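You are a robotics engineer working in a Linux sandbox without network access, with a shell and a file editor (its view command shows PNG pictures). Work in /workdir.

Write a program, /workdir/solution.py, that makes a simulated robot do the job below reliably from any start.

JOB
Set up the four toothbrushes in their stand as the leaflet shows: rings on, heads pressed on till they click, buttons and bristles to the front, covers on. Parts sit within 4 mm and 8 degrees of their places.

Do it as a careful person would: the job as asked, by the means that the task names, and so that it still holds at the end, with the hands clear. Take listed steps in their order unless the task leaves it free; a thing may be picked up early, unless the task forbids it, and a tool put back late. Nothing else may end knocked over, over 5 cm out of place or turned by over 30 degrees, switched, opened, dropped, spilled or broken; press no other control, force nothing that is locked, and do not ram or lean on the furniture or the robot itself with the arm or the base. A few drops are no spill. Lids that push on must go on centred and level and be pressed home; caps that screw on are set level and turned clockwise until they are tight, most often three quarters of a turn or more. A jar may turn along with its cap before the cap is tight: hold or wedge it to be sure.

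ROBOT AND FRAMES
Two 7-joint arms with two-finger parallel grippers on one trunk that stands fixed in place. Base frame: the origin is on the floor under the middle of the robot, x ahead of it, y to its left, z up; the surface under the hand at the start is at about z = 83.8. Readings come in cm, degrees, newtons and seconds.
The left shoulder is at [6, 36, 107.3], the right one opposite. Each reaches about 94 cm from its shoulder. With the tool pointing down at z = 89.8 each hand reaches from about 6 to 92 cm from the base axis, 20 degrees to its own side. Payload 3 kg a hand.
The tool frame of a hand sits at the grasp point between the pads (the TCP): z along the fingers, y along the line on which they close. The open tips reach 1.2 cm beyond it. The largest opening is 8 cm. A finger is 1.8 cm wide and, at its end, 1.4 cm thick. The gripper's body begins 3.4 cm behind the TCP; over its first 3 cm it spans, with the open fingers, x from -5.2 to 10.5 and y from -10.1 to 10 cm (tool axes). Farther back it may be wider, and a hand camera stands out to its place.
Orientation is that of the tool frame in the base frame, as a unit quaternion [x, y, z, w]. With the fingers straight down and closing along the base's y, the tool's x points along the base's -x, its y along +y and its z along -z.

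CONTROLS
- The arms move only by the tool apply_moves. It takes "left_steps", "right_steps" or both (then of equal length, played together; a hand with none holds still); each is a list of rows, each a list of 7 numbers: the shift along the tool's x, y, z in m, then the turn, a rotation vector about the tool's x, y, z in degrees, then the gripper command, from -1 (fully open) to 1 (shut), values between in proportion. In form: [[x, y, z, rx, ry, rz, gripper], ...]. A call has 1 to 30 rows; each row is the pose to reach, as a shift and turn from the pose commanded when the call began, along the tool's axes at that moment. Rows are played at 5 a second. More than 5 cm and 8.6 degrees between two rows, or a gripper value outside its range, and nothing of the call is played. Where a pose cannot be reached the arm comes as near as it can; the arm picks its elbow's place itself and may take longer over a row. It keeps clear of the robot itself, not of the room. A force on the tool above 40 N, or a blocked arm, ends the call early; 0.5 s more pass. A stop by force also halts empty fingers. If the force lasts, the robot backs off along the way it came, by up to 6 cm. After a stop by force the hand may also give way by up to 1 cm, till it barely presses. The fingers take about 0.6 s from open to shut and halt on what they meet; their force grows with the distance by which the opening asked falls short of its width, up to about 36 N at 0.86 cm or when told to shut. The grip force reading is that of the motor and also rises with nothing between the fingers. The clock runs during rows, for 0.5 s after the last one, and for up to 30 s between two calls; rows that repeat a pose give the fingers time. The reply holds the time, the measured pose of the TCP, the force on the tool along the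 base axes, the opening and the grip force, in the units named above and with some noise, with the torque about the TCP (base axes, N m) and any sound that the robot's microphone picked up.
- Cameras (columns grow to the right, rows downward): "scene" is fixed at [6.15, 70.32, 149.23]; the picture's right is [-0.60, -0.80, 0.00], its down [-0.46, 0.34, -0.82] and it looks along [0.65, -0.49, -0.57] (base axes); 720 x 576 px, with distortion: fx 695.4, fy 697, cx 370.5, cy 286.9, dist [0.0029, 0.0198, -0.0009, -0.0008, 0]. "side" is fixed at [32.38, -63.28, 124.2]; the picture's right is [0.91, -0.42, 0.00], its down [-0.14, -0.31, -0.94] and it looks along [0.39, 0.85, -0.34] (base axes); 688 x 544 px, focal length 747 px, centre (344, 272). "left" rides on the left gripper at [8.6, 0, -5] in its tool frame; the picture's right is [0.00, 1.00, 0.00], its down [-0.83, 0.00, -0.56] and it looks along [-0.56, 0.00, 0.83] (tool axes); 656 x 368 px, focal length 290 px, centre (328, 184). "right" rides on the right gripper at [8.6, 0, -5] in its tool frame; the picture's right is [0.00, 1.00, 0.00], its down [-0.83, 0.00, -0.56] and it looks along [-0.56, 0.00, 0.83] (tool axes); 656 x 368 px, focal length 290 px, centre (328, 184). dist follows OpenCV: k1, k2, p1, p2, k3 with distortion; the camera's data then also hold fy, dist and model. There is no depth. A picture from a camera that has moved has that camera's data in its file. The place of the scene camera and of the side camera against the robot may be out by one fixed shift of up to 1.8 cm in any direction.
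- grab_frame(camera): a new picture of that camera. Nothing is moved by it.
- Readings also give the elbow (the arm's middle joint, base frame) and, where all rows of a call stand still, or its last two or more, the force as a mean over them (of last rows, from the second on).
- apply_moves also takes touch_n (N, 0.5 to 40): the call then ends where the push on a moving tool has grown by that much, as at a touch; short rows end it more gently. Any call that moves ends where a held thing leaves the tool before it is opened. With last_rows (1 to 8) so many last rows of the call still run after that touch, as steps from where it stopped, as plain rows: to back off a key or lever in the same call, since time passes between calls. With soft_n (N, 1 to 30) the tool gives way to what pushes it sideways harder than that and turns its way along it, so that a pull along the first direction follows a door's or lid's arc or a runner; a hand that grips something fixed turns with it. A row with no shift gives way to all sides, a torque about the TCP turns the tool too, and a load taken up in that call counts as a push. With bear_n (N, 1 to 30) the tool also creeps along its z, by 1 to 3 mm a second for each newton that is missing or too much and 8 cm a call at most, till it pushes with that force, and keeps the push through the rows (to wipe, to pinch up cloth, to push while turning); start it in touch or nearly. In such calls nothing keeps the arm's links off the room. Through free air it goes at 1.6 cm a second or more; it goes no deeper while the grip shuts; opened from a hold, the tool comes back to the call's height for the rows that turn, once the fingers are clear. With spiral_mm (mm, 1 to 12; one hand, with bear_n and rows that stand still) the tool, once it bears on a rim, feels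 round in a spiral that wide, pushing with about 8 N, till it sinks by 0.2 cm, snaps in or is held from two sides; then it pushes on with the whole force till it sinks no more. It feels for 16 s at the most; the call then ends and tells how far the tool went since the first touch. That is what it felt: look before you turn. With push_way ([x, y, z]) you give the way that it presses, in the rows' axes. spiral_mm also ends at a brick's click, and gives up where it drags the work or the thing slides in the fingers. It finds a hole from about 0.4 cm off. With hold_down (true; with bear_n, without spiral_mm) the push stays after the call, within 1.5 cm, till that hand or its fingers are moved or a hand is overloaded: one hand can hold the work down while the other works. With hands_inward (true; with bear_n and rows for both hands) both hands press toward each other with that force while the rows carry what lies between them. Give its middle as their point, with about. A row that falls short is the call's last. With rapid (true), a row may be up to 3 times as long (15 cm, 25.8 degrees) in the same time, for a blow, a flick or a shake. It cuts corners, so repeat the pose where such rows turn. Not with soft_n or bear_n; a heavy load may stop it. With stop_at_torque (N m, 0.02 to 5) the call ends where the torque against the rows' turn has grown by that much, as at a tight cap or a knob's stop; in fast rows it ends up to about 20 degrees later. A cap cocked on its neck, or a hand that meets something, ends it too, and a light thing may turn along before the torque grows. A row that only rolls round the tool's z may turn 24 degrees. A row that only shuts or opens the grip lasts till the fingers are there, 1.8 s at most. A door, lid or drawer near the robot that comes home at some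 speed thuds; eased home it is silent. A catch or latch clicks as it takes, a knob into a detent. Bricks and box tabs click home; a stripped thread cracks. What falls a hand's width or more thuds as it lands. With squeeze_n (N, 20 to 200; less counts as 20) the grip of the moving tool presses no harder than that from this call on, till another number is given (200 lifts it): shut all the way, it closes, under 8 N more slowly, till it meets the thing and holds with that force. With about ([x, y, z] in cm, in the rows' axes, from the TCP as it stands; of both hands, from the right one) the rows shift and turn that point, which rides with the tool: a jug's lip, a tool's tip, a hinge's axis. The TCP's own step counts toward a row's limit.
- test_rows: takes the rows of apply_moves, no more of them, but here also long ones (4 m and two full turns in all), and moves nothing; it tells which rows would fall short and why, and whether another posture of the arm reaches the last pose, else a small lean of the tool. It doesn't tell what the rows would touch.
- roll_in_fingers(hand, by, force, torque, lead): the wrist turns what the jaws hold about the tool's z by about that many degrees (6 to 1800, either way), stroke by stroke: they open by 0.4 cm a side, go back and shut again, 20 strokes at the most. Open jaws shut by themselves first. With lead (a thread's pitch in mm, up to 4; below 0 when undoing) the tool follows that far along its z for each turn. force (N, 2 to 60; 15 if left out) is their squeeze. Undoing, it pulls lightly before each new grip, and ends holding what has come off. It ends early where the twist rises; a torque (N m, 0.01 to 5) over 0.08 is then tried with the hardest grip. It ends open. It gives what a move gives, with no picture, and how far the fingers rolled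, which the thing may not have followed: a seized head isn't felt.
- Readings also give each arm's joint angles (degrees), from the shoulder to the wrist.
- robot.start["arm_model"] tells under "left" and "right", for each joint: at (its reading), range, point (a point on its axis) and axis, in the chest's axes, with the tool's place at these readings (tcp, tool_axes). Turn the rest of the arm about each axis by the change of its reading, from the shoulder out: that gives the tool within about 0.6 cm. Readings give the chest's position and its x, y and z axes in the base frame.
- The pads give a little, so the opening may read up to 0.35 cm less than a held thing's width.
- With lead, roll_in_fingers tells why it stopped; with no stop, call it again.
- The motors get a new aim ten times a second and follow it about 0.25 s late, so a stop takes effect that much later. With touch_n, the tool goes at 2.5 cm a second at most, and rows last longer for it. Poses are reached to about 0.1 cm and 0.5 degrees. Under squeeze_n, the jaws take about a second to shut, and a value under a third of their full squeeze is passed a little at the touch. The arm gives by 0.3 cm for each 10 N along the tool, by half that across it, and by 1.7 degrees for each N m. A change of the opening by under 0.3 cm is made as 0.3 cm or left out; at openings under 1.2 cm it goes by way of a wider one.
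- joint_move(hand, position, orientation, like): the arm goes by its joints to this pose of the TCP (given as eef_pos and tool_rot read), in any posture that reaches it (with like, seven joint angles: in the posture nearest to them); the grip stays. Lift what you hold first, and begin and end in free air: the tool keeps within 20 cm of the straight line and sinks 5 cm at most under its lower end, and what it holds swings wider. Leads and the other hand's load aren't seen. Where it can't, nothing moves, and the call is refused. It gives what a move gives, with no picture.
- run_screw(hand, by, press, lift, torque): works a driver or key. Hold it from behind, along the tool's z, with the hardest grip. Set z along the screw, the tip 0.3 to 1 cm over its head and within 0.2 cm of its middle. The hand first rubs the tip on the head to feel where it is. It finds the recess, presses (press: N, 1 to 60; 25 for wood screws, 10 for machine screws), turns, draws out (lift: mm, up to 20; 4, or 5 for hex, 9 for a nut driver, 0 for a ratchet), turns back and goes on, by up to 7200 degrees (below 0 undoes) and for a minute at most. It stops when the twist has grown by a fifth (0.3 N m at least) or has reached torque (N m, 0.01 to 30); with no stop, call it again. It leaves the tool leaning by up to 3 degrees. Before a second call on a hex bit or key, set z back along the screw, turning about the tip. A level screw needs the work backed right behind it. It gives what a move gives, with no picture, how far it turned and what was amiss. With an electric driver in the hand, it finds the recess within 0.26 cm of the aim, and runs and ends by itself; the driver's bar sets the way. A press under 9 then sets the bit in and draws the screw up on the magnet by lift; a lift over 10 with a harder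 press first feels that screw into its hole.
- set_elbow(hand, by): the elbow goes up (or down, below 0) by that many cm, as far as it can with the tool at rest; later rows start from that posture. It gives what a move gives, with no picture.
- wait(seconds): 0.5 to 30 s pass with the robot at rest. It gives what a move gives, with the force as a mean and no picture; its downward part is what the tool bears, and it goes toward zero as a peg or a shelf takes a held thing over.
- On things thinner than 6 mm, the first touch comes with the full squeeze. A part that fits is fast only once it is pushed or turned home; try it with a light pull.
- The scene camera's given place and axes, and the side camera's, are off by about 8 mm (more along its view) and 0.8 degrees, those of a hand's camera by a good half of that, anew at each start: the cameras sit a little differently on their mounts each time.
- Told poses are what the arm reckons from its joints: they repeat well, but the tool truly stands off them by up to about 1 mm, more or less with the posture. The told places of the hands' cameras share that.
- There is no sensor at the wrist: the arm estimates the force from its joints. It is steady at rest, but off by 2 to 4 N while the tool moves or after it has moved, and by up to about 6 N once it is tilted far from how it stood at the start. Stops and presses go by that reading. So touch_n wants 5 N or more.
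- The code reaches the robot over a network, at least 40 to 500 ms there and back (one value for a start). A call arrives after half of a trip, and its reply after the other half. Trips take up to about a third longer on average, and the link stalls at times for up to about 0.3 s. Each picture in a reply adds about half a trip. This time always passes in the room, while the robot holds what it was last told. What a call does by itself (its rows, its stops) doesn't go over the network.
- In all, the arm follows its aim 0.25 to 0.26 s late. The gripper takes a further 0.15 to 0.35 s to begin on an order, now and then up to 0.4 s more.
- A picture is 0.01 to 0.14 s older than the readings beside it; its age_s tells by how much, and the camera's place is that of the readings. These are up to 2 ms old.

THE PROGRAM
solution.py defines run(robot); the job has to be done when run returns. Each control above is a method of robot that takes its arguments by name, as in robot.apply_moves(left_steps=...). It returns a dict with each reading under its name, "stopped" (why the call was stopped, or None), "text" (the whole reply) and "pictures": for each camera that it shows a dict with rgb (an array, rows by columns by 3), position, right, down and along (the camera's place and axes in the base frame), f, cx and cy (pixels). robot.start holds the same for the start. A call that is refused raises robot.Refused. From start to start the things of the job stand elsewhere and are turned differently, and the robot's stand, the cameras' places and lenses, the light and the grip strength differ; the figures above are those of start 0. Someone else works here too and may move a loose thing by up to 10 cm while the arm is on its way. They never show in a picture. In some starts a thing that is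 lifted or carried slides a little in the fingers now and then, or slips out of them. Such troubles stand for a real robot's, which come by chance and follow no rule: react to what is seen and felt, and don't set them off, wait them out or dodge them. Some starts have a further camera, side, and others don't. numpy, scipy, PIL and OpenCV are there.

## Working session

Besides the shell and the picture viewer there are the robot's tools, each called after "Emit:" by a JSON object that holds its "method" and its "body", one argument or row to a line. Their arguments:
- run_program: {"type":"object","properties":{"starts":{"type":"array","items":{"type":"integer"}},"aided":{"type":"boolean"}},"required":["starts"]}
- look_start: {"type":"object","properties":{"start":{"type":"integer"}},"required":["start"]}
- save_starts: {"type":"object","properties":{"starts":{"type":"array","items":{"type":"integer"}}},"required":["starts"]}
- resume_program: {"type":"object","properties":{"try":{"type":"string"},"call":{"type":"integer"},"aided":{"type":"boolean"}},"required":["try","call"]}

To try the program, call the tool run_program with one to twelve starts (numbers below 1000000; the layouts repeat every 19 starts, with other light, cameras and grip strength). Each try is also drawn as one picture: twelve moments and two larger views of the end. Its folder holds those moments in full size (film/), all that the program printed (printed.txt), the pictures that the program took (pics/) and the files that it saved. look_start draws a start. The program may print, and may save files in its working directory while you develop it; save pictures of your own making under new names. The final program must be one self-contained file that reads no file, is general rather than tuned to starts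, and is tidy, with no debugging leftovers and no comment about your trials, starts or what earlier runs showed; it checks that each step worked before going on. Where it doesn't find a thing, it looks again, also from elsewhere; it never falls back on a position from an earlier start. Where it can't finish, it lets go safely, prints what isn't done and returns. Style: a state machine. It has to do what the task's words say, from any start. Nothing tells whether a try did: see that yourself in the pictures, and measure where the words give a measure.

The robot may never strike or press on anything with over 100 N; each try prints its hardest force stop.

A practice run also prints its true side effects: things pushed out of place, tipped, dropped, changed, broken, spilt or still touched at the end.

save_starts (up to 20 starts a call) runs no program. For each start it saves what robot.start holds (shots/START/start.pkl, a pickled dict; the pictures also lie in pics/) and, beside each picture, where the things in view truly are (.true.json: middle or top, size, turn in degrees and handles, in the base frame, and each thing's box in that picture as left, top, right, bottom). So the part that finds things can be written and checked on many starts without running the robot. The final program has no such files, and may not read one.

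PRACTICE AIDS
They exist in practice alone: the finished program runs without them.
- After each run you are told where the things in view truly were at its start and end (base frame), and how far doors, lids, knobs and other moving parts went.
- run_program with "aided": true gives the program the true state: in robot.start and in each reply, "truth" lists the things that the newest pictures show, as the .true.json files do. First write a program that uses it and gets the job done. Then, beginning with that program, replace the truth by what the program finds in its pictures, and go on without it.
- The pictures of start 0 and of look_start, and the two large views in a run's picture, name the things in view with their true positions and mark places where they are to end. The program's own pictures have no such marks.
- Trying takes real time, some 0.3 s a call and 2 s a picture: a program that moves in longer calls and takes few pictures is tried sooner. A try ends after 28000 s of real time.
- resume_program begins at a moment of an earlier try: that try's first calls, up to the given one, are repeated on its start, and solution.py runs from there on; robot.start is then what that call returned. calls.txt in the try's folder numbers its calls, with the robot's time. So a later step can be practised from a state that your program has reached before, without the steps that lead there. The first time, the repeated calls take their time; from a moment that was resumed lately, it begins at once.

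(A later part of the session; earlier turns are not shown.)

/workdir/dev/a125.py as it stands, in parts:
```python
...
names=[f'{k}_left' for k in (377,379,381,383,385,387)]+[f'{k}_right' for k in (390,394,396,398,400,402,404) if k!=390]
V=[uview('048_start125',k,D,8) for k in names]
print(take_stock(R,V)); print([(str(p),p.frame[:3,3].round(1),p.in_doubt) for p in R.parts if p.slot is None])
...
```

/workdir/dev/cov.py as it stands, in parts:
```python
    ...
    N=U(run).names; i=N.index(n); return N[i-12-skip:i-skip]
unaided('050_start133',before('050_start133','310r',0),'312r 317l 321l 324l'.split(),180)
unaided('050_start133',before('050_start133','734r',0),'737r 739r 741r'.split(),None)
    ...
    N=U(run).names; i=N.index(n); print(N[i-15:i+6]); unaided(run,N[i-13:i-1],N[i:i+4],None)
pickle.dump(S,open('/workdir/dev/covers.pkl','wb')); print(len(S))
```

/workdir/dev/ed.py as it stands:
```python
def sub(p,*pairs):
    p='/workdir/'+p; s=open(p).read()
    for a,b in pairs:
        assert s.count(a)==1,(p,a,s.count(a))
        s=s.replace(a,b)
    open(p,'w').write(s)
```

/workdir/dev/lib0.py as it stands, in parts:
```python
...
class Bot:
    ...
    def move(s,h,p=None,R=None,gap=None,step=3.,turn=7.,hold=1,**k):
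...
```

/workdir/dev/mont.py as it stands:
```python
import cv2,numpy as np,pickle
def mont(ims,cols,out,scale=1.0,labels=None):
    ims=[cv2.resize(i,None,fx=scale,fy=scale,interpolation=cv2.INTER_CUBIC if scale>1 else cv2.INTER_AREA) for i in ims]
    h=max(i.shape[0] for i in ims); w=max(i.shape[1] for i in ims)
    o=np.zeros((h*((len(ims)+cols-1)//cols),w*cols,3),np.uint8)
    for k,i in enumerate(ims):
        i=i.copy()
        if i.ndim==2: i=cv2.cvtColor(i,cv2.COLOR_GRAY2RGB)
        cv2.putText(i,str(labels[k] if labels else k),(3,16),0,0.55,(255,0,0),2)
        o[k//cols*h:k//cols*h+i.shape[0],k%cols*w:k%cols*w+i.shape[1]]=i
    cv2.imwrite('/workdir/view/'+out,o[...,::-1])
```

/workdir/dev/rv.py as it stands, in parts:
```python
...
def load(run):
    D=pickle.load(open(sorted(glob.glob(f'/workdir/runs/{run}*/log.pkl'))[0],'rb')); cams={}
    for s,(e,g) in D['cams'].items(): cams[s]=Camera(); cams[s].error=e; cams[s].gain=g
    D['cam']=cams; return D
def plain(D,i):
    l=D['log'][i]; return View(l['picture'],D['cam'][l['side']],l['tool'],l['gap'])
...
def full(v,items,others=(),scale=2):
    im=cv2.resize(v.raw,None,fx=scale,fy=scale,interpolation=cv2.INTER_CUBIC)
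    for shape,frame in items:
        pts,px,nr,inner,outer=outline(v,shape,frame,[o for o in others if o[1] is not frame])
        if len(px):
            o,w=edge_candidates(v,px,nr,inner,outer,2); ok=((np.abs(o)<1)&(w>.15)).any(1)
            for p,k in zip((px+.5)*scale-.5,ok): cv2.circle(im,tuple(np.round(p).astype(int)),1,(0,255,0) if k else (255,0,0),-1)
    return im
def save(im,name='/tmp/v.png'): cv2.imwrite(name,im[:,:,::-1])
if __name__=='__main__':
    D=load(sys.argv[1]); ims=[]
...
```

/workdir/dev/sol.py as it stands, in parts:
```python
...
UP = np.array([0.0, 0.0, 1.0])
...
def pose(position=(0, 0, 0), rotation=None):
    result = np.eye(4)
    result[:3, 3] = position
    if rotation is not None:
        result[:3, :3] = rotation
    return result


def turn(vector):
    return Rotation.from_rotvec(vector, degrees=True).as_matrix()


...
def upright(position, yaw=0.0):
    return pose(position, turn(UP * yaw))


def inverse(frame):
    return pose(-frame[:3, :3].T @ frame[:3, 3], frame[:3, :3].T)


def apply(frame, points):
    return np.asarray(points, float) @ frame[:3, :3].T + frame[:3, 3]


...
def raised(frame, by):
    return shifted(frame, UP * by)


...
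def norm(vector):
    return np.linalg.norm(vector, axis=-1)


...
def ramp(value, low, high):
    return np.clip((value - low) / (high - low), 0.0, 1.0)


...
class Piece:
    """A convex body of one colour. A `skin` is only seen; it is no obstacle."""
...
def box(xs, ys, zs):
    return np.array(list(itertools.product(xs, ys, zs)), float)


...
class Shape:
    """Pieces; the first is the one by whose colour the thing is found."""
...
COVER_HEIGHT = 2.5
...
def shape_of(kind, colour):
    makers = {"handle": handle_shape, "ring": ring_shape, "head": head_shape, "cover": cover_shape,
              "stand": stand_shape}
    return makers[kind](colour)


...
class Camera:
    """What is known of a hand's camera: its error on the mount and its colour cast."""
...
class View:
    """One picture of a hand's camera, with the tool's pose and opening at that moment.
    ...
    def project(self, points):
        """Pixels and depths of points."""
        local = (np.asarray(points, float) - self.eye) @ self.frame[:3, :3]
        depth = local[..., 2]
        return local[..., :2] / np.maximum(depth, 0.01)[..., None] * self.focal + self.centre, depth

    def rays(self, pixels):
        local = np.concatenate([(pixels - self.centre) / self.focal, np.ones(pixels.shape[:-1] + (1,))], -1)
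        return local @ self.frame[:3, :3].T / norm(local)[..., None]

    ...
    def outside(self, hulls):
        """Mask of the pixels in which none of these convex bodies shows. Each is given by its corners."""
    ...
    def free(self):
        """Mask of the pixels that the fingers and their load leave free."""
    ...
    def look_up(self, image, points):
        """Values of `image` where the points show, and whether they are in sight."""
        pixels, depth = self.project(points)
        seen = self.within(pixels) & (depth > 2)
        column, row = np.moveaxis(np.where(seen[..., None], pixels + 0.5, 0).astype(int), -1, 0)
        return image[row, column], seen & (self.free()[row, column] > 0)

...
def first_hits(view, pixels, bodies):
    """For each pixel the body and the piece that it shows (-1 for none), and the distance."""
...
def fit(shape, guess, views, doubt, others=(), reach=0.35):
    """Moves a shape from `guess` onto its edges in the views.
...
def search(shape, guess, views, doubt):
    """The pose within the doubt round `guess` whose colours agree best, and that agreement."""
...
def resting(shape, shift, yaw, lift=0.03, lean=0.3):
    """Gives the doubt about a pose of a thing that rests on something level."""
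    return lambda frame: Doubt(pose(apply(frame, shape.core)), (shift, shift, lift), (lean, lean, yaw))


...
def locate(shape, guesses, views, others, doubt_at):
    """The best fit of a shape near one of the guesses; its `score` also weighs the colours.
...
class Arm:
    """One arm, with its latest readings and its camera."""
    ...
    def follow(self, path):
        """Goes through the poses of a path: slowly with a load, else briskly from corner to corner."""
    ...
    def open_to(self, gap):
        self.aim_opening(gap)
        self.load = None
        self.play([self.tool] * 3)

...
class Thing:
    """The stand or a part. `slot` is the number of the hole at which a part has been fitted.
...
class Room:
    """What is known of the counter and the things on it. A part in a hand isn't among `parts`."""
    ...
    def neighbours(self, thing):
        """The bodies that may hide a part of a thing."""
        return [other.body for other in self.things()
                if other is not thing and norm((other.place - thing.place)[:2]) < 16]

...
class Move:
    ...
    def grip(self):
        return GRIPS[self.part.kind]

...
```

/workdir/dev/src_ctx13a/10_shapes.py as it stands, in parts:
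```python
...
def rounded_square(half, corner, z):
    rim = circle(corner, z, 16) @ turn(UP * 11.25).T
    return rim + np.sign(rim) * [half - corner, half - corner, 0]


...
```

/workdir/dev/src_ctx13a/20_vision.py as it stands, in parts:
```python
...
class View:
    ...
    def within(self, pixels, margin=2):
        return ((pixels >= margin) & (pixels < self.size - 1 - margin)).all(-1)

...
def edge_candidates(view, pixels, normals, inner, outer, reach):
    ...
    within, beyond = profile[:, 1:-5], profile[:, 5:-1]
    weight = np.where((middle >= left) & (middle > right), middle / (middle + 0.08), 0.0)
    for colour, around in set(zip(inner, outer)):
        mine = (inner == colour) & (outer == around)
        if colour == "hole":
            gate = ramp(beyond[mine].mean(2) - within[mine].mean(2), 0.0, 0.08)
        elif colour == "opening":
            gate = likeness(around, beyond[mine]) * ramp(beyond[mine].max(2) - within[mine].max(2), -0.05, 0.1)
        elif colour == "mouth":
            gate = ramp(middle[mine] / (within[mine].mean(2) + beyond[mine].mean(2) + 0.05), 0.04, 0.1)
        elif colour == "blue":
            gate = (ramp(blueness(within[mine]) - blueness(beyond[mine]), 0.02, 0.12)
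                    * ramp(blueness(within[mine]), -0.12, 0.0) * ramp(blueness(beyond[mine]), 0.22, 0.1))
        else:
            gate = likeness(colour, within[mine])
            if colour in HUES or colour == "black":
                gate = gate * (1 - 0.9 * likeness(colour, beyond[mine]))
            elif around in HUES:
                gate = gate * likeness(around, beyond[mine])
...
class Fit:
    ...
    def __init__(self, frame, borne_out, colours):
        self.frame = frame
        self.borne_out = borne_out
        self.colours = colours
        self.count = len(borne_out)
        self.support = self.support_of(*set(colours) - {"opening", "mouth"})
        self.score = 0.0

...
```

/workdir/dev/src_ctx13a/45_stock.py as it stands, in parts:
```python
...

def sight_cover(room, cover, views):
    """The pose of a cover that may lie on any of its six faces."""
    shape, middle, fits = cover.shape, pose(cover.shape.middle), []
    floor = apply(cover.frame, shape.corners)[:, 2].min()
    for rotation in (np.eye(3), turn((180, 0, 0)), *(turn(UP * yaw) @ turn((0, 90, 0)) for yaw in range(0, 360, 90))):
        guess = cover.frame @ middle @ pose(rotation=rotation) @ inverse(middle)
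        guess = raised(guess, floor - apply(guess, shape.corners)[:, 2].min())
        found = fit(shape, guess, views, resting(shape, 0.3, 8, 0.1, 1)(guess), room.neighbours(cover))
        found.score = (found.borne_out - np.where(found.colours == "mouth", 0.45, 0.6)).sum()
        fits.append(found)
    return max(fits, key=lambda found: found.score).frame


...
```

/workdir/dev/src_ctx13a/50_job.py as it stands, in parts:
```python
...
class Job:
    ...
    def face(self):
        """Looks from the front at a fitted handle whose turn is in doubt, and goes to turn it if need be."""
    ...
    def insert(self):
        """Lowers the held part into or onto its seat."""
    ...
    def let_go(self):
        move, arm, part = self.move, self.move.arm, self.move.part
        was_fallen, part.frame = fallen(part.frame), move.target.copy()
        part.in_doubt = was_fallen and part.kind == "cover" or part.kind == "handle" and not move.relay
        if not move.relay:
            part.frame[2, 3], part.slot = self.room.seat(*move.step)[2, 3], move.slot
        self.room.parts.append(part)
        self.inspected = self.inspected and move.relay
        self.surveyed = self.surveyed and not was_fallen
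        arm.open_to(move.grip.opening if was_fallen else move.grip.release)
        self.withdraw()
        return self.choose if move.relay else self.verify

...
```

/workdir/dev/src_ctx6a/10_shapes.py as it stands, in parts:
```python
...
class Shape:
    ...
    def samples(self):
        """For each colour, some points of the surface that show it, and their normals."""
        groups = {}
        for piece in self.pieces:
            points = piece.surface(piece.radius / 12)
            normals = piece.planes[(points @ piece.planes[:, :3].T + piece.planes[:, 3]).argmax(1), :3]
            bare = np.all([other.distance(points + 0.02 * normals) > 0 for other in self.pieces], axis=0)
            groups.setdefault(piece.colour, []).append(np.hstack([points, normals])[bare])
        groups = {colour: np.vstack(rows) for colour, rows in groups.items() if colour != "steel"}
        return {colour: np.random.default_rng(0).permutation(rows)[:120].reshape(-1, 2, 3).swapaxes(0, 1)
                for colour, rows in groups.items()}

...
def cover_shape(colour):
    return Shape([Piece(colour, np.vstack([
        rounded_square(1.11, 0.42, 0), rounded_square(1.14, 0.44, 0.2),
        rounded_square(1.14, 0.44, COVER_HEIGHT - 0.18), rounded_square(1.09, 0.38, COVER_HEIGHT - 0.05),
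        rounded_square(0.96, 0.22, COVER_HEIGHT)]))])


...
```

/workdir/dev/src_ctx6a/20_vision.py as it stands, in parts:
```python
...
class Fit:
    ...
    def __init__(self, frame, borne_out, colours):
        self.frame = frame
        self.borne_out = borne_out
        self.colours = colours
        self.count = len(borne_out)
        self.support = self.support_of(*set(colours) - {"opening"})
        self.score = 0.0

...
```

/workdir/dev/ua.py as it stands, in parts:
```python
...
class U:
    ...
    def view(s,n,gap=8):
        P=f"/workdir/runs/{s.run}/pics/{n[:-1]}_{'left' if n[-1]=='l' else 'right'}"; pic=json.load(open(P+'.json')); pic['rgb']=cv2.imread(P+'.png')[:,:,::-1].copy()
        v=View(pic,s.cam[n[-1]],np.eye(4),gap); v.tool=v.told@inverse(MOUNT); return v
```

```bash
cd /workdir && cat > dev/cov2.py <<'E'
from ua import *
S=pickle.load(open('/workdir/dev/covers.pkl','rb'))[:21]
def pack(v): return (dict(v.picture),v.camera.error,v.camera.gain,v.tool,v.gap)
D=load('022_start8'); L=D['log']; idx=[i for i,l in enumerate(L) if l['state']=='close']
T={}
for i in idx:
    for t in L[i]['truth']:
        if 'cover' in t['name']: T[tuple(np.round(t['centre']))]=t
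for t in T.values():
    c=np.array(t['centre']); mine=[i for i in idx if norm((L[i]['tool'][:3,3]-c)[:2])<1.0]
    if not mine: continue
    V=[plain(D,i) for i in mine]; sh=shape_of('cover','blue'); z=c[2]-(1.13 if t['tilt']==90 else 1.25)
    f=locate(sh,[upright([*c[:2],z],y) for y in range(0,90,15)],V,[],resting(sh,.2,15)).frame
    S.append((f'022_8:{mine[0]}',f,[pack(v) for v in V],[],t['tilt'])); print(S[-1][0],len(V),t['tilt'])
u=U('048_start125'); N=u.names; i=N.index('333r'); print(N[i-14:i+12])
for n in N[i:i+8]:
    v=u.view(n); print(n,(v.tool[:3,3]+v.tool[:3,2]*(85.3-v.tool[2,3])/v.tool[2,2]).round(1))
u=U('050_start133'); N=u.names
for n in N[N.index('400r'):]:
    v=u.view(n); a=(v.tool[:3,3]+v.tool[:3,2]*(85.3-v.tool[2,3])/v.tool[2,2])
    if v.tool[2,3]<103 and n not in (): print(n,a[:2].round(),round(v.tool[2,3]),end=' | ')
pickle.dump(S,open('/workdir/dev/covers.pkl','wb')); print(len(S))
E
cat > dev/cov3.py <<'E'
from ua import *
from mont import mont
def sets():
    for name,frame,P,others,tilt in pickle.load(open('/workdir/dev/covers.pkl','rb')):
        V=[]
        for pic,e,g,tool,gap in P:
            c=Camera(); c.error,c.gain=e,g; V.append(View(pic,c,tool,gap))
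        R=Room(); R.parts=[Thing(*o) for o in others]; cover=Thing('cover','blue',frame); R.parts.append(cover)
        yield name,R,cover,V,tilt
def hyps(R,cover,views):
    shape, middle = cover.shape, pose(cover.shape.middle); floor = apply(cover.frame, shape.corners)[:, 2].min()
    for rotation in (np.eye(3), turn((180, 0, 0)), *(turn(UP * yaw) @ turn((0, 90, 0)) for yaw in range(0, 360, 90))):
        guess = cover.frame @ middle @ pose(rotation=rotation) @ inverse(middle)
        guess = raised(guess, floor - apply(guess, shape.corners)[:, 2].min())
        yield fit(shape, guess, views, resting(shape, 0.3, 8, 0.1, 1)(guess), R.neighbours(cover))
if __name__=='__main__':
    rows=[]; H={}
    for k,(name,R,cover,V,tilt) in enumerate(sets()):
        F=list(hyps(R,cover,V)); H[name]=[(f.frame,f.borne_out,f.colours) for f in F]; g=np.linspace(-1.3,1.3,52); P=np.dstack([*np.meshgrid(g,g),np.zeros((52,52))]); row=[]
        for f in F:
            if f.frame[2,2]>.7: continue
            cs=sorted(((-(f.frame[:3,2]@(v.eye-f.frame[:3,3]))/norm(v.eye-f.frame[:3,3]),i) for i,v in enumerate(V)),reverse=True)[:2]
            for c,i in cs:
                v=V[i]; row.append(cv2.remap(v.raw,v.project(apply(f.frame,P))[0].astype(np.float32),None,cv2.INTER_CUBIC)*np.uint8(c>.12))
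            row.append(np.full((52,6,3),255,np.uint8))
        lab=np.zeros((52,70,3),np.uint8); cv2.putText(lab,f'{k} {tilt}',(2,30),0,.45,(255,255,255),1)
        rows.append(np.hstack([lab,*row])); print(k,name,tilt,len(V),[round(f.frame[2,2]) for f in F],np.round([(f.borne_out - np.where(f.colours == "mouth", 0.45, 0.6)).sum() for f in F]))
    pickle.dump(H,open('/tmp/hyps.pkl','wb'))
    if len(rows)%2: rows.append(rows[0]*0)
    n=len(rows)//2; im=np.hstack([np.vstack(rows[:n]),np.vstack(rows[n:])]); cv2.imwrite('/workdir/view/m.png',cv2.resize(np.clip(im*1.35,0,255).astype(np.uint8),None,fx=1.25,fy=1.25)[...,::-1])
E
cd dev; export OMP_NUM_THREADS=1; timeout 280 python3 cov2.py; timeout 280 python3 cov3.py
```

```text
022_8:42 3 90
022_8:45 2 90
022_8:47 3 90
022_8:50 3 180
['288l', '293l', '296l', '307l', '310l', '312l', '314l', '316l', '318l', '322r', '324r', '326r', '329r', '331r', '333r', '338l', '342l', '346l', '355l', '360l', '363l', '372l', '377l', '379l', '381l', '383l']
333r [72.4  1.8 85.3]
338l [72.4 25.1 85.3]
342l [83.9  1.2 85.3]
346l [68.5 -5.6 85.3]
355l [74.8 33.8 85.3]
360l [75.  33.8 85.3]
363l [68.9  1.1 85.3]
372l [74.1 28.9 85.3]
405r [73. 10.] 91 | 453r [62. 32.] 87 | 493l [66.  2.] 92 | 509l [61. 31.] 91 | 557l [64. 32.] 87 | 597l [64. 31.] 91 | 646l [61. 30.] 87 | 684l [69. -6.] 92 | 691l [65. -2.] 93 | 737r [66. -3.] 91 | 739r [65. -3.] 91 | 741r [65. -3.] 91 | 745r [65. -3.] 91 | 749l [60. 30.] 91 | 771l [64. 31.] 87 | 811l [64. 29.] 91 | 859l [62. 30.] 87 | 25
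0 027_start21:85 90 3 [1, -1, 0, 0, 0, 0] [-32. -71.  45. -93.  17. -91.]
1 027_start21:102 0 3 [1, -1, 0, 0, 0, 0] [ 71.  22. -70. -56. -53. -73.]
2 027_start21:119 90 3 [1, -1, 0, 0, 0, 0] [-36. -83. -96.  55. -68.  36.]
3 027_start21:136 0 3 [1, -1, 0, 0, 0, 0] [ 43.  -3. -83. -98. -50. -65.]
4 029_start43:201 90 4 [1, -1, 0, 0, 0, 0] [ -43. -129.   88.  -49.  111.  -97.]
5 029_start48:186 0 4 [1, -1, 0, 0, 0, 0] [ 18. -47. -58. -34. -19. -17.]
6 031_start38:177 90 3 [1, -1, 0, 0, 0, 0] [-28. -63.  69. -39.  78. -54.]
7 031_start41:203 0 4 [1, -1, 0, 0, 0, 0] [ 80.  44. -19. -28. -14. -28.]
8 031_start41:233 0 4 [1, -1, 0, 0, 0, 0] [  15.  -69.  -91. -119. -108.  -95.]
9 032_start45:65 0 4 [1, -1, 0, 0, 0, 0] [  19.  -34. -108. -104. -137. -124.]
10 032_start45:83 0 4 [1, -1, 0, 0, 0, 0] [  42.  -24. -108.  -85.  -73.  -69.]
11 042_start33:15 0 4 [1, -1, 0, 0, 0, 0] [  93.    5.  -94.  -65.  -54. -106.]
12 042_start33:19 0 4 [1, -1, 0, 0, 0, 0] [  92.   37.  -93.  -78. -132.  -88.]
13 042_start33:22 0 3 [1, -1, 0, 0, 0, 0] [ 96.  39. -80. -38. -51. -71.]
14 042_start34:14 0 3 [1, -1, 0, 0, 0, 0] [109.  53. -75. -41. -47. -68.]
15 042_start34:17 0 3 [1, -1, 0, 0, 0, 0] [110.  46. -72. -54. -34. -35.]
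16 042_start34:20 0 3 [1, -1, 0, 0, 0, 0] [108.  53. -50. -50. -37. -45.]
17 050_start133:312r 180 4 [1, -1, 0, 0, 0, 0] [ 21.  -3. -42. -49. -62. -48.]
18 050_start133:737r None 3 [1, -1, 0, 0, 0, 0] [-41. -65.   6. -75.   2. -56.]
19 030_start103:300r None 4 [1, -1, 0, 0, 0, 0] [ 137.   51.  -68. -129.  -89.  -78.]
20 044_start121:329r None 4 [1, -1, 0, 0, 0, 0] [ 62. -23. -62. -86. -80. -71.]
21 022_8:42 90 3 [1, -1, 0, 0, 0, 0] [-28. -43.  61. -59.  74. -29.]
22 022_8:45 90 2 [1, -1, 0, 0, 0, 0] [ -5. -18.  66. -26.  59.  -2.]
23 022_8:47 90 3 [1, -1, 0, 0, 0, 0] [-18. -65.  96. -65.  75. -42.]
24 022_8:50 180 3 [1, -1, 0, 0, 0, 0] [ 92. 118. -44. -14. -49.  10.]
```

View /workdir/view/m.png

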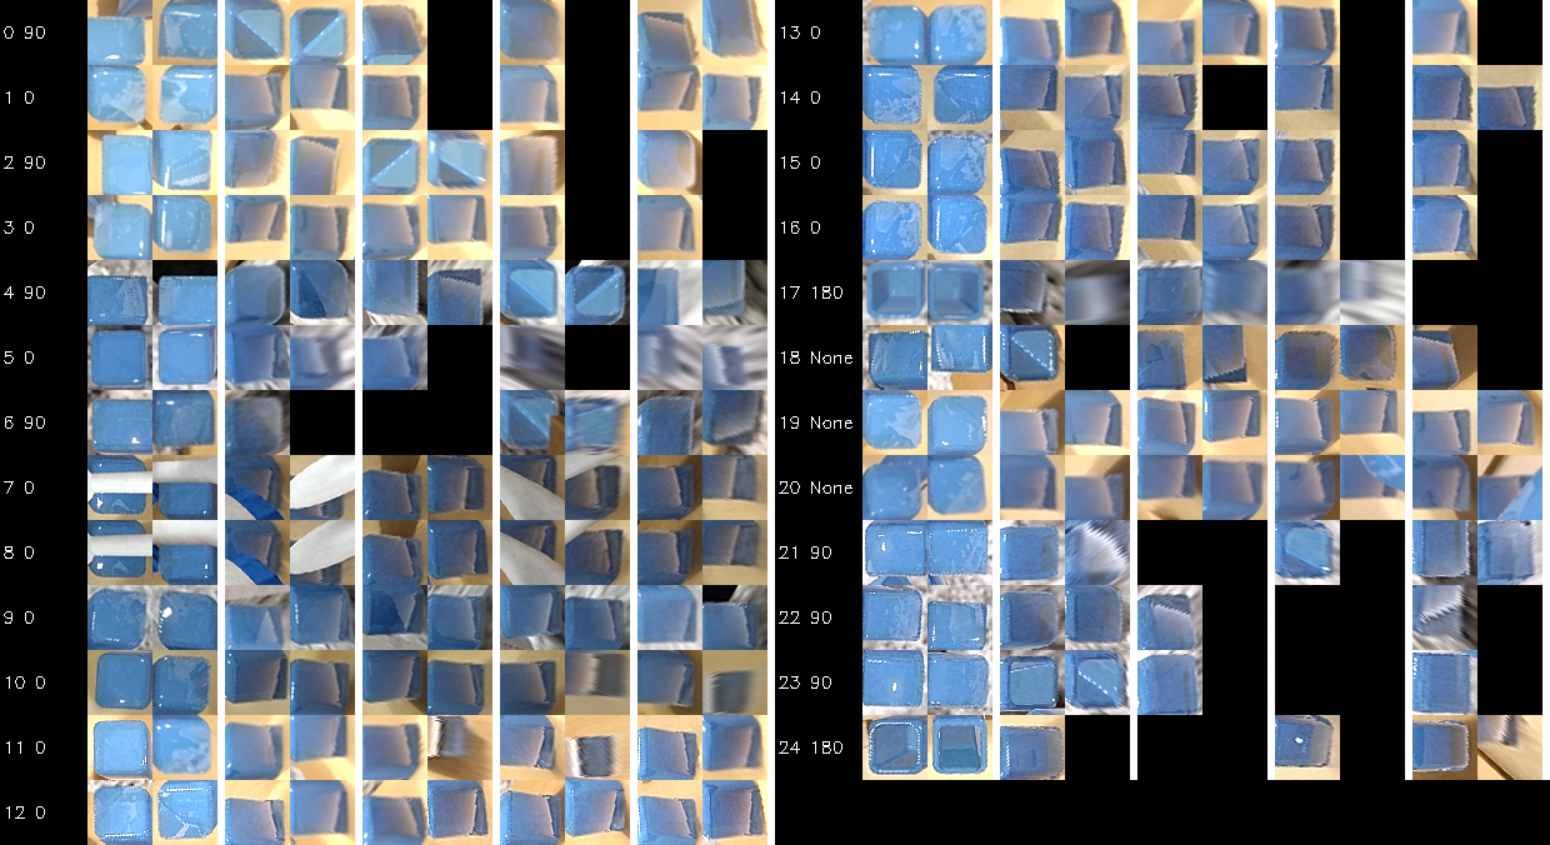

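```bash
cd /workdir && sed -n 1,135p src/10_shapes.py; sed -n '/^def shape_of/,$p' src/10_shapes.py | head -50
```

```text
# --------------------------------------------------------------------------- shapes

class Piece:
    """A convex body of one colour. A `skin` is only seen; it is no obstacle."""

    def __init__(self, colour, points, skin=False):
        hull = ConvexHull(points)
        self.colour = colour
        self.skin = skin
        self.points = hull.points[hull.vertices]
        self.planes = np.unique(hull.equations.round(6), axis=0)
        self.middle = (self.points.min(0) + self.points.max(0)) / 2
        self.half = self.points.max(0) - self.middle
        self.radius = norm(self.points - self.middle).max()
        self.faces = hull.points[hull.simplices]

    def distance(self, points):
        return (points @ self.planes[:, :3].T + self.planes[:, 3]).max(-1)

    def entry(self, eye, rays):
        """How far unit rays from `eye` go till they meet the piece; infinite if they miss."""
        found = np.full(len(rays), np.inf)
        near = norm(np.cross(rays, self.middle - eye)) < self.radius
        if near.any():
            slope = rays[near] @ self.planes[:, :3].T
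            slope[np.abs(slope) < 1e-9] = 1e-9
            crossing = -(self.planes[:, :3] @ eye + self.planes[:, 3]) / slope
            first = np.where(slope < 0, crossing, 0.0).max(1)
            last = np.where(slope > 0, crossing, np.inf).min(1)
            found[near] = np.where(first < last, first, np.inf)
        return found

    def surface(self, step):
        """Points all over the piece, about `step` apart."""
        points = [self.points]
        for corners in self.faces:
            count = int(norm(corners - np.roll(corners, 1, 0)).max() / step) + 1
            shares = [(i, j, count - i - j) for i in range(count + 1) for j in range(count + 1 - i)]
            points.append(np.array(shares) @ corners / count)
        points = np.vstack(points)
        return points[np.unique(np.round(points / (0.6 * step)), axis=0, return_index=True)[1]]


def circle(radius, z=0.0, count=32):
    angles = np.arange(count) * 2 * np.pi / count
    return np.column_stack([radius * np.cos(angles), radius * np.sin(angles), np.full(count, z)])


def lathe(*profile):
    """Round about z, through (height, radius) pairs."""
    return np.vstack([circle(radius, z) for z, radius in profile])


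def disc(radius, back, front, y, z):
    """Round about a line along x."""
    return lathe((back, radius), (front, radius))[:, [2, 0, 1]] + [0, y, z]


def box(xs, ys, zs):
    return np.array(list(itertools.product(xs, ys, zs)), float)


def rounded_square(half, corner, z):
    rim = circle(corner, z, 16) @ turn(UP * 11.25).T
    return rim + np.sign(rim) * [half - corner, half - corner, 0]


class Shape:
    """Pieces; the first is the one by whose colour the thing is found."""

    def __init__(self, pieces, step=0.4):
        self.pieces = pieces
        self.solids = [piece for piece in pieces if not piece.skin]
        self.corners = np.vstack([piece.points for piece in self.solids])
        self.middle = (self.corners.min(0) + self.corners.max(0)) / 2
        self.core = pieces[0].middle
        self.step = step

    def cloud(self):
        return np.vstack([piece.surface(self.step) for piece in self.solids])

    def samples(self):
        """For each colour, some points of the surface that show it, and their normals."""
        groups = {}
        for piece in self.pieces:
            points = piece.surface(piece.radius / 12)
            normals = piece.planes[(points @ piece.planes[:, :3].T + piece.planes[:, 3]).argmax(1), :3]
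            bare = np.all([other.distance(points + 0.02 * normals) > 0 for other in self.pieces], axis=0)
            groups.setdefault(piece.colour, []).append(np.hstack([points, normals])[bare])
        groups = {colour: np.vstack(rows) for colour, rows in groups.items() if colour not in ("steel", "mouth")}
        return {colour: np.random.default_rng(0).permutation(rows)[:120].reshape(-1, 2, 3).swapaxes(0, 1)
                for colour, rows in groups.items()}

    def distance(self, points):
        """Least distance of the points from the shape; below 0 where one is inside."""
        least = np.inf
        for piece in self.solids:
            near = points[(np.abs(points - piece.middle) < piece.half + 2.5).all(1)]
            if len(near):
                least = min(least, piece.distance(near).min())
        return least


TRAY_HEIGHT = 0.8
STAND_HALF, STAND_HEIGHT = (3.5, 10.4), 3.6
HOLE_PITCH, HOLE_PLACES = 5.0, (-7.5, -2.5, 2.5, 7.5)
HOLE_FLOOR = 0.9
BUTTON = (1.38, 0.0, 8.7)
SHOULDER = 12.0
COLLAR = 12.8
SHAFT_TIP = 14.9
RING_HEIGHT = 0.72
BRISTLE_HEIGHT = 6.5
COVER_HEIGHT = 2.5
COVER_SEAT = (0.33, 0.0, 5.0)
HANDLE_COLOURS = ("teal", "black", "pink", "purple")
RING_COLOURS = ("yellow", "red", "green", "orange")


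def handle_shape(colour):
    return Shape([
        Piece(colour, lathe((0, 1.25), (0.3, 1.31), (10.0, 1.33), (SHOULDER, 1.24))),
        Piece("white", lathe((SHOULDER, 0.75), (COLLAR, 0.75))),
        Piece("steel", lathe((COLLAR, 0.23), (14.55, 0.23), (SHAFT_TIP, 0.14))),
        Piece("button", disc(0.49, 1.1, *BUTTON), skin=True),
        Piece("button", box((1.1, 1.38), (-0.2, 0.2), (5.0, 6.5)), skin=True)])


def ring_shape(colour):
    return Shape([
        Piece(colour, lathe((0, 1.25), (RING_HEIGHT, 1.25))),
        Piece("opening", lathe((RING_HEIGHT - 0.01, 0.82), (RING_HEIGHT + 0.01, 0.82)), skin=True)])
def shape_of(kind, colour):
    makers = {"handle": handle_shape, "ring": ring_shape, "head": head_shape, "cover": cover_shape,
              "stand": stand_shape}
    return makers[kind](colour)


@functools.cache
def post_shape(radius, height):
    return Shape([Piece("wood", lathe((0, radius), (height, radius))[::2])], step=0.5)


FINGER_TIP = 1.2
HAND_BODY = [
    Piece("hand", np.vstack([box((-2.2, 2.2), (-9.7, 9.7), (-3.4,)),
                             box((-2.7, 2.7), (-10.2, 10.2), (-4.2,)),
                             box((-3.2, 3.2), (-10.3, 10.3), (-10.0,))])),
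    Piece("hand", box((-5.2, -2.5), (-3.5, 3.5), (-9.0, -4.4))),
    Piece("hand", np.vstack([box((7.2, 11.2), (-1.7, 1.7), (-8.2, -6.0)),
                             box((8.6, 10.0), (-1.7, 1.7), (-4.3,))])),
    Piece("hand", np.vstack([box((3.0,), (-1, 1), (-10.0, -8.0)), box((8.0,), (-1, 1), (-8.0, -6.0))])),
    Piece("hand", lathe((-26.0, 6.5), (-10.0, 6.5))[::2])]
HAND_CORNERS = np.vstack([piece.points for piece in HAND_BODY])


@functools.cache
def gripper_shape(gap, margin=0.0):
    """The hand at this opening, in the tool frame, with fingers stouter by `margin`."""
    half, wide = gap / 2, 0.9 + margin
    pad = box((-wide, wide), (half - margin, half + 1.4 + margin), (-0.65 - margin, FINGER_TIP + margin))
    shank = np.vstack([box((-wide, wide), (half + 0.7 - margin, half + 1.5 + margin), (-0.65,)),
                       box((-wide - 0.15, wide + 0.15), (half + 1.6 - margin, half + 2.7 + margin), (-2.3,))])
    root = box((-wide - 0.15, wide + 0.15), (half + 1.1, half + 2.7 + margin), (-3.5, -2.3))
    fingers = [Piece("hand", part * [1, side, 1]) for side in (-1, 1) for part in (pad, shank, root)]
    return Shape(fingers + HAND_BODY)
```

```bash
cd /workdir && cat > dev/cov4.py <<'E'
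from cov3 import *
WALL=np.array(box((0.95,1.14),(-1.14,1.14),(0,COVER_HEIGHT)))
HOLLOW=Shape([Piece("blue",box((-1.14,1.14),(-1.14,1.14),(COVER_HEIGHT-0.19,COVER_HEIGHT))),*(Piece("blue",WALL@turn(UP*yaw)) for yaw in range(0,360,90))])
def shading(shape,frame,view,others,mode):
    pixels=view.project(apply(frame,0.88*shape.cloud+0.12*shape.middle))[0]
    mask=1-view.outside([apply(frame,0.9*shape.corners+0.1*shape.middle)])
    pixels=np.argwhere(mask&view.free())[:,::-1].astype(float)
    body,piece,distance=first_hits(view,pixels,[(HOLLOW,frame),*others]); mine=body==0
    if mine.sum()<50: return 0,0
    up=frame[2,:3].round(); tops=np.array([(p.points@up).max() for p in HOLLOW.pieces])
    hits=apply(inverse(frame),view.eye+view.rays(pixels[mine])*distance[mine,None])
    lit=hits@up>tops[piece[mine]]-0.01
    col,row=pixels[mine].astype(int).T; rgb=view.rgb[row,col]
    light=[rgb[:,2],rgb[:,2]-rgb[:,0],rgb[:,1]-rgb[:,0],rgb[:,2]-0.5*rgb[:,0]][mode]
    if lit.all() or not lit.any(): return 0,mine.sum()
    return np.corrcoef(lit,light)[0,1],mine.sum()
H=pickle.load(open('/tmp/hyps.pkl','rb'))
for k,(name,R,cover,V,tilt) in enumerate(sets()):
    F=H[name]; body=[(b[c!='mouth']-.6).sum() for f,b,c in F]; i=int(np.argmax(body)); f=F[i][0]; mid=pose(cover.shape.middle)
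    g=f@mid@pose(rotation=turn((180,0,0)))@inverse(mid); other=max(b for b,(h,_,_) in zip(body,F) if abs(h[:3,2]@f[:3,2])<.5)
    out=[]
    for mode in range(4):
        out.append('%.2f/%.2f'%tuple(np.mean([shading(cover.shape,x,v,R.neighbours(cover),mode)[0] for v in V]) for x in (f,g)))
    print(k,tilt,'hyp',i,'axis margin %.0f'%(body[i]-other),*out,' all6',np.round([np.mean([shading(cover.shape,x,v,R.neighbours(cover),3)[0] for v in V]) for x,_,_ in F],2))
E
cd dev; export OMP_NUM_THREADS=1; timeout 400 python3 cov4.py
```

```text
0 90 hyp 4 axis margin 67 0.71/0.84 0.62/0.72 0.64/0.78 0.69/0.81  all6 [0.6  0.26 0.81 0.54 0.69 0.27]
1 0 hyp 0 axis margin 105 0.86/0.32 0.74/0.31 0.79/0.32 0.83/0.33  all6 [0.83 0.3  0.66 0.67 0.73 0.51]
2 90 hyp 5 axis margin 86 0.76/0.86 0.67/0.78 0.68/0.83 0.74/0.85  all6 [0.65 0.26 0.47 0.85 0.55 0.74]
3 0 hyp 0 axis margin 89 0.85/0.29 0.76/0.30 0.81/0.31 0.84/0.31  all6 [0.84 0.3  0.53 0.69 0.69 0.76]
4 90 hyp 4 axis margin 150 0.84/0.66 0.66/0.54 0.76/0.58 0.82/0.65  all6 [0.51 0.25 0.65 0.14 0.82 0.5 ]
5 0 hyp 0 axis margin 28 0.68/0.12 0.77/0.19 0.78/0.18 0.77/0.17  all6 [0.77 0.14 0.44 0.58 0.58 0.61]
6 90 hyp 4 axis margin 89 0.69/0.66 0.70/0.65 0.76/0.67 0.75/0.71  all6 [0.49 0.27 0.69 0.31 0.75 0.29]
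7 0 hyp 0 axis margin 98 0.80/0.35 0.77/0.35 0.80/0.36 0.83/0.38  all6 [0.83 0.34 0.64 0.59 0.55 0.6 ]
8 0 hyp 0 axis margin 90 0.62/0.22 0.31/0.21 0.41/0.23 0.61/0.27  all6 [0.61 0.24 0.55 0.44 0.46 0.47]
9 0 hyp 0 axis margin 113 0.79/0.25 0.67/0.27 0.72/0.27 0.81/0.29  all6 [0.81 0.25 0.63 0.57 0.61 0.68]
10 0 hyp 0 axis margin 113 0.83/0.29 0.81/0.32 0.85/0.32 0.86/0.32  all6 [0.86 0.29 0.57 0.58 0.58 0.71]
11 0 hyp 0 axis margin 155 0.82/0.27 0.79/0.30 0.83/0.30 0.84/0.30  all6 [0.84 0.27 0.62 0.65 0.63 0.53]
12 0 hyp 0 axis margin 156 0.81/0.31 0.71/0.27 0.76/0.29 0.80/0.31  all6 [0.8  0.29 0.64 0.55 0.63 0.57]
13 0 hyp 0 axis margin 125 0.85/0.34 0.75/0.27 0.79/0.28 0.83/0.32  all6 [0.83 0.28 0.57 0.63 0.68 0.71]
14 0 hyp 0 axis margin 132 0.84/0.32 0.72/0.28 0.78/0.30 0.82/0.31  all6 [0.82 0.29 0.67 0.66 0.65 0.58]
15 0 hyp 0 axis margin 137 0.84/0.29 0.70/0.28 0.76/0.29 0.81/0.30  all6 [0.81 0.28 0.52 0.65 0.65 0.73]
16 0 hyp 0 axis margin 136 0.84/0.30 0.72/0.28 0.78/0.30 0.82/0.30  all6 [0.82 0.28 0.49 0.65 0.65 0.73]
17 180 hyp 0 axis margin 70 0.24/0.53 0.69/0.45 0.73/0.50 0.58/0.60  all6 [0.58 0.61 0.41 0.49 0.42 0.45]
18 None hyp 4 axis margin 40 0.54/0.79 0.49/0.72 0.54/0.79 0.54/0.79  all6 [0.63 0.23 0.8  0.55 0.54 0.67]
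19 None hyp 0 axis margin 187 0.85/0.30 0.79/0.29 0.83/0.30 0.86/0.31  all6 [0.86 0.28 0.68 0.62 0.65 0.66]
20 None hyp 0 axis margin 106 0.88/0.29 0.76/0.29 0.81/0.30 0.86/0.31  all6 [0.86 0.27 0.66 0.64 0.68 0.67]
21 90 hyp 2 axis margin 90 0.55/0.78 0.48/0.70 0.50/0.78 0.58/0.84  all6 [0.74 0.25 0.58 0.55 0.86 0.33]
22 90 hyp 4 axis margin 64 0.82/0.35 0.79/0.43 0.85/0.46 0.88/0.42  all6 [0.76 0.29 0.39 0.41 0.88 0.48]
23 90 hyp 2 axis margin 96 0.67/0.72 0.56/0.67 0.66/0.69 0.69/0.78  all6 [0.73 0.21 0.69 0.39 0.79 0.27]
24 180 hyp 1 axis margin 80 0.52/0.39 0.36/0.49 0.38/0.61 0.49/0.49  all6 [0.46 0.49 0.3  0.36 0.33 0.14]
```

```bash
cd /workdir && cat > dev/cov5.py <<'E'
from cov3 import *
def inside(frame,view,others,half=1.05):
    g=np.linspace(-half,half,22); points=box(g,g,(0,)); eye=apply(inverse(frame),view.eye); rays=points-eye
    light,seen=view.look_up(view.rgb[...,2],apply(frame,points)); 
    seen&=first_hits(view,view.project(apply(frame,points))[0],others)[2]>norm(rays)
    cos=-eye[2]/norm(eye)
    if cos<.2 or seen.sum()<200: return None
    up=frame[2,:3].round(); lo,hi=np.array([-.95,-.95,0]),np.array([.95,.95,2.3])
    axis=((np.where(rays>0,hi,lo)-points)/rays).argmin(1); rim=np.abs(points).max(1)>.95
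    lit=np.where(rim,up[2]<0,up[axis]!=0); seen&=norm(points)<1.3
    if not 0.04<lit[seen].mean()<.96: return (cos,0,0)
    a,b=np.median(light[seen&lit]),np.median(light[seen&~lit])
    return cos,np.corrcoef(lit[seen],light[seen])[0,1],(a-b)/(a+b)*2
H=pickle.load(open('/tmp/hyps.pkl','rb'))
TRUE={0:2,2:3,4:4,6:4,17:1,18:2,21:4,22:4,23:2,24:1}
for k,(name,R,cover,V,tilt) in enumerate(sets()):
    F=H[name]; body=[(b[c!='mouth']-.6).sum() for f,b,c in F]; i=int(np.argmax(body)); f=F[i][0]; mid=pose(cover.shape.middle)
    g=f@mid@pose(rotation=turn((180,0,0)))@inverse(mid); t=F[TRUE.get(k,0)][0]
    if f[:3,2]@t[:3,2]<0: f,g=g,f
    print(k,tilt,*(lab+' '.join('%.1f:%.2f/%.2f'%r for v in V if (r:=inside(x,v,R.neighbours(cover)))) for lab,x in (('OPEN ',f),('| SHUT ',g))))
E
cd dev; export OMP_NUM_THREADS=1; timeout 400 python3 cov5.py
```

```text
0 90 OPEN 0.5:0.67/0.25 0.5:0.77/0.31 | SHUT 0.5:-0.13/0.00
1 0 OPEN  | SHUT 0.6:-0.32/-0.06 0.6:-0.36/-0.12 0.6:-0.25/-0.02
2 90 OPEN 0.5:0.61/0.23 0.3:0.71/0.29 | SHUT 0.5:-0.04/0.03
3 0 OPEN  | SHUT 0.6:-0.34/-0.06 0.6:-0.57/-0.20 0.6:-0.19/-0.02
4 90 OPEN 0.4:0.62/0.22 0.4:0.69/0.21 | SHUT 0.5:-0.05/0.03 0.5:-0.16/-0.03
5 0 OPEN  | SHUT 0.6:-0.29/-0.05 1.0:-0.05/0.03 0.9:-0.11/0.01 0.9:-0.47/-0.09
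6 90 OPEN 0.2:0.20/0.06 0.5:0.28/0.24 | SHUT 0.4:0.29/0.04
7 0 OPEN  | SHUT 0.6:-0.08/-0.04 0.8:-0.20/-0.02 0.6:-0.29/-0.01 0.8:-0.07/0.00
8 0 OPEN  | SHUT 0.6:0.25/0.08 0.6:0.12/-0.02 0.6:-0.23/-0.03 0.8:-0.08/-0.02
9 0 OPEN  | SHUT 0.6:-0.14/-0.02 0.6:-0.11/-0.04 0.6:-0.54/-0.15 0.5:-0.12/-0.04
10 0 OPEN  | SHUT 0.6:-0.28/-0.09 0.6:-0.59/-0.16 0.9:-0.20/0.01 0.6:-0.08/-0.03
11 0 OPEN  | SHUT 0.6:-0.37/-0.10 0.9:-0.27/-0.02 0.6:-0.18/-0.07 0.6:-0.31/-0.05
12 0 OPEN  | SHUT 0.6:-0.22/-0.04 0.5:-0.55/-0.23 0.6:-0.08/-0.10 0.5:-0.24/-0.02
13 0 OPEN  | SHUT 0.6:-0.46/-0.12 0.6:-0.56/-0.17 0.6:0.09/0.01
14 0 OPEN  | SHUT 0.6:-0.30/-0.07 0.6:-0.01/-0.08 0.6:-0.14/-0.04
15 0 OPEN  | SHUT 0.6:-0.35/-0.10 0.6:-0.43/-0.08 0.6:0.21/0.01
16 0 OPEN  | SHUT 0.6:-0.35/-0.11 0.6:-0.56/-0.19 0.6:0.17/0.01
17 180 OPEN 0.7:0.41/0.16 0.8:0.65/0.17 0.9:0.59/0.11 0.9:0.58/0.12 | SHUT 
18 None OPEN 0.4:0.43/0.24 | SHUT 0.5:-0.21/-0.02 0.5:-0.22/-0.04
19 None OPEN  | SHUT 0.6:-0.32/-0.10 0.6:-0.49/-0.14 0.6:-0.07/-0.09 0.6:-0.21/-0.01
20 None OPEN  | SHUT 0.6:-0.33/-0.08 0.6:-0.57/-0.16 0.6:-0.22/-0.09 0.6:-0.10/-0.02
21 90 OPEN 0.3:0.31/0.16 | SHUT 0.6:-0.29/-0.02
22 90 OPEN  | SHUT 0.5:-0.27/-0.06 0.5:-0.22/-0.02
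23 90 OPEN 0.6:0.45/0.21 0.4:0.50/0.13 | SHUT 
24 180 OPEN 0.7:0.50/0.24 0.7:0.30/0.13 0.8:0.27/0.10 | SHUT 
```

```bash
cd /workdir && python3 - <<'E'
import sys; sys.path.insert(0,'dev')
from ed import sub
sub('src/10_shapes.py',
("""    return Shape([
        Piece(colour, np.vstack([
            rounded_square(1.11, 0.42, 0), rounded_square(1.14, 0.44, 0.2),
            rounded_square(1.14, 0.44, COVER_HEIGHT - 0.18), rounded_square(1.09, 0.38, COVER_HEIGHT - 0.05),
            rounded_square(0.96, 0.22, COVER_HEIGHT)])),
        Piece("mouth", np.vstack([rounded_square(0.95, 0.25, z) for z in (-0.01, 0.01)]), skin=True)])
""","""    return Shape([Piece(colour, np.vstack([
        rounded_square(1.11, 0.42, 0), rounded_square(1.14, 0.44, 0.2),
        rounded_square(1.14, 0.44, COVER_HEIGHT - 0.18), rounded_square(1.09, 0.38, COVER_HEIGHT - 0.05),
        rounded_square(0.96, 0.22, COVER_HEIGHT)]))])
"""),
("""if colour not in ("steel", "mouth")}""","""if colour != "steel"}"""),
("""COVER_HEIGHT = 2.5
""","""COVER_HEIGHT = 2.5
COVER_INSIDE = (0.95, 0.95, 2.3)  # half its widths, and its depth
"""))
sub('src/20_vision.py',
("""        elif colour == "mouth":
            gate = ramp(middle[mine] / (within[mine].mean(2) + beyond[mine].mean(2) + 0.05), 0.04, 0.1)
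""",""),
("""{"opening", "mouth"})""","""{"opening"})"""))
sub('src/45_stock.py',
('''def sight_cover(room, cover, views):
    """The pose of a cover that may lie on any of its six faces."""
    shape, middle, fits = cover.shape, pose(cover.shape.middle), []
    floor = apply(cover.frame, shape.corners)[:, 2].min()
    for rotation in (np.eye(3), turn((180, 0, 0)), *(turn(UP * yaw) @ turn((0, 90, 0)) for yaw in range(0, 360, 90))):
        guess = cover.frame @ middle @ pose(rotation=rotation) @ inverse(middle)
        guess = raised(guess, floor - apply(guess, shape.corners)[:, 2].min())
        found = fit(shape, guess, views, resting(shape, 0.3, 8, 0.1, 1)(guess), room.neighbours(cover))
        found.score = (found.borne_out - np.where(found.colours == "mouth", 0.45, 0.6)).sum()
        fits.append(found)
    return max(fits, key=lambda found: found.score).frame
''','''def hollowness(frame, view, others):
    """Above 0 where the mouth of a cover at this pose looks open: what faces up in it is lighter than its walls."""
    across = np.linspace(-1.05, 1.05, 22)
    points, eye, up = box(across, across, (0,)), apply(inverse(frame), view.eye), frame[2, :3].round()
    rays, spots = points - eye, apply(frame, points)
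    light, seen = view.look_up(view.rgb[..., 2] + 0.01, spots)
    seen &= (norm(points) < 1.3) & (first_hits(view, view.project(spots)[0], others)[2] > norm(rays))
    wall_met = ((np.copysign(COVER_INSIDE, rays) - points) / rays).argmin(1)
    lit = np.where((np.abs(points) > COVER_INSIDE).any(1), up[2] < 0, up[wall_met] != 0)
    if eye[2] > -0.2 * norm(eye) or min((seen & lit).sum(), (seen & ~lit).sum()) < 16:
        return 0.0
    return math.log(np.median(light[seen & lit]) / np.median(light[seen & ~lit])) - 0.06


def sight_cover(room, cover, views):
    """The pose of a cover that may lie on any face. Its outline gives its axis, its shading the open end."""
    shape, others, middle, fits = cover.shape, room.neighbours(cover), pose(cover.shape.middle), []
    floor = apply(cover.frame, shape.corners)[:, 2].min()
    flip = middle @ pose(rotation=turn((180, 0, 0))) @ inverse(middle)
    for tip, end in itertools.product(((0, 0, 0), (90, 0, 0), (0, 90, 0)), (np.eye(4), flip)):
        guess = cover.frame @ middle @ pose(rotation=turn(tip)) @ inverse(middle) @ end
        guess = raised(guess, floor - apply(guess, shape.corners)[:, 2].min())
        fits.append(fit(shape, guess, views, resting(shape, 0.3, 8, 0.1, 1)(guess), others))
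    frame = max(fits, key=lambda found: (found.borne_out - 0.6).sum()).frame
    return max((frame, frame @ flip), key=lambda each: sum(hollowness(each, view, others) for view in views))
'''))
sub('src/50_job.py',
("""        part.in_doubt = was_fallen and part.kind == "cover" or part.kind == "handle" and not move.relay
""","""        troubled = was_fallen or self.tries[move.step] > 0
        part.in_doubt = part.kind == "cover" and troubled if move.relay else part.kind == "handle"
"""),
("""        arm.open_to(move.grip.opening if was_fallen else move.grip.release)
""","""        if part.kind == "head" and move.relay and not was_fallen:  # its bristles may rest on a pad and go with it
            arm.open_to(move.grip.width + 0.6)
            arm.follow([raised(arm.tool, min(0, (part.frame @ move.grasp - arm.tool)[2, 3]) - 0.2)])
        arm.open_to(move.grip.opening if was_fallen else move.grip.release)
"""))
E
python3 dev/build.py; cat > dev/cov6.py <<'E'
from cov3 import *
H=pickle.load(open('/tmp/hyps.pkl','rb')); TRUE={0:2,2:3,4:4,6:4,17:1,18:2,21:4,22:4,23:2,24:1}; out=[]
for k,(name,R,cover,V,tilt) in enumerate(sets()):
    f=sight_cover(R,cover,V); t=H[name][TRUE.get(k,0)][0]; mid=pose(cover.shape.middle); g=f@mid@pose(rotation=turn((180,0,0)))@inverse(mid)
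    out.append(f"{k}:{'ok' if f[:3,2]@t[:3,2]>.9 else 'WRONG'} %.2f"%sum(hollowness(f,v,R.neighbours(cover))-hollowness(g,v,R.neighbours(cover)) for v in V))
print(*out,sep=' | ')
E
cd dev; export OMP_NUM_THREADS=1; timeout 400 python3 cov6.py; cd ..
python3 - <<'E'
import re,glob,collections
c=collections.Counter(); L=[]
for f in sorted(glob.glob('runs/0[2-4]*/dev.txt')):
    kind=None; first=False
    for l in open(f):
        if l.startswith('=='): kind=re.search(r'(handle|ring|head|cover)',l)[1]; first=True
        elif first and 'touch_n' in l:
            z=float(re.search(r'left \[([^\]]+)\]',l)[1].split()[2]); first=z>.3; c[kind,'TOUCH' in l, round(min(z,.4),1)]+=1
print(sorted(c.items()))
E
cat > dev/peek2.py <<'E'
def run(robot):
    r = dict(robot.start); r.setdefault("chest position", [0, 0, 107.3]); arm = Arm(robot, "right", r); arm.grip = 1.0
    def show(tag):
        print(tag, arm.tool[:3, 3], arm.gap, [(t["centre"], t["tilt"], t["yaw"]) for t in robot.grab_frame(camera="right")["truth"] if "head" in t["name"] and t["centre"][1] > -5])
    show("held"); arm.open_to(1.3); show("ajar")
    arm.follow([raised(arm.tool, min(0, 83.8 + 4.7 - arm.tool[2, 3]) - 0.2)]); show("sunk")
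    arm.open_to(3.0); show("open"); arm.follow([raised(arm.tool, 5.5)]); show("up")
E
python3 dev/build.py dev/peek2.py
```

```text
0:ok 0.51 | 1:ok 0.44 | 2:ok 0.44 | 3:ok 0.47 | 4:ok 0.43 | 5:ok 0.34 | 6:ok 0.21 | 7:ok 0.37 | 8:ok 0.22 | 9:ok 0.49 | 10:ok 0.51 | 11:ok 0.47 | 12:ok 0.56 | 13:ok 0.46 | 14:ok 0.36 | 15:ok 0.34 | 16:ok 0.45 | 17:ok 0.28 | 18:ok 0.34 | 19:ok 0.57 | 20:ok 0.57 | 21:ok 0.19 | 22:ok 0.20 | 23:ok 0.23 | 24:ok 0.35
[(('cover', False, -0.1), 28), (('cover', False, 0.0), 152), (('cover', False, 0.1), 36), (('handle', False, -0.1), 32), (('handle', False, -0.0), 176), (('handle', False, 0.1), 31), (('handle', False, 0.3), 1), (('handle', False, 0.4), 5), (('handle', True, 0.4), 7), (('head', False, -0.1), 34), (('head', False, 0.0), 206), (('head', False, 0.1), 27), (('head', False, 0.2), 1), (('head', False, 0.3), 1), (('head', False, 0.4), 2), (('head', True, 0.3), 1), (('head', True, 0.4), 3), (('ring', False, -0.1), 27), (('ring', False, 0.0), 156), (('ring', False, 0.1), 27), (('ring', True, -0.1), 1), (('ring', True, -0.0), 1), (('ring', True, 0.4), 1)]
```

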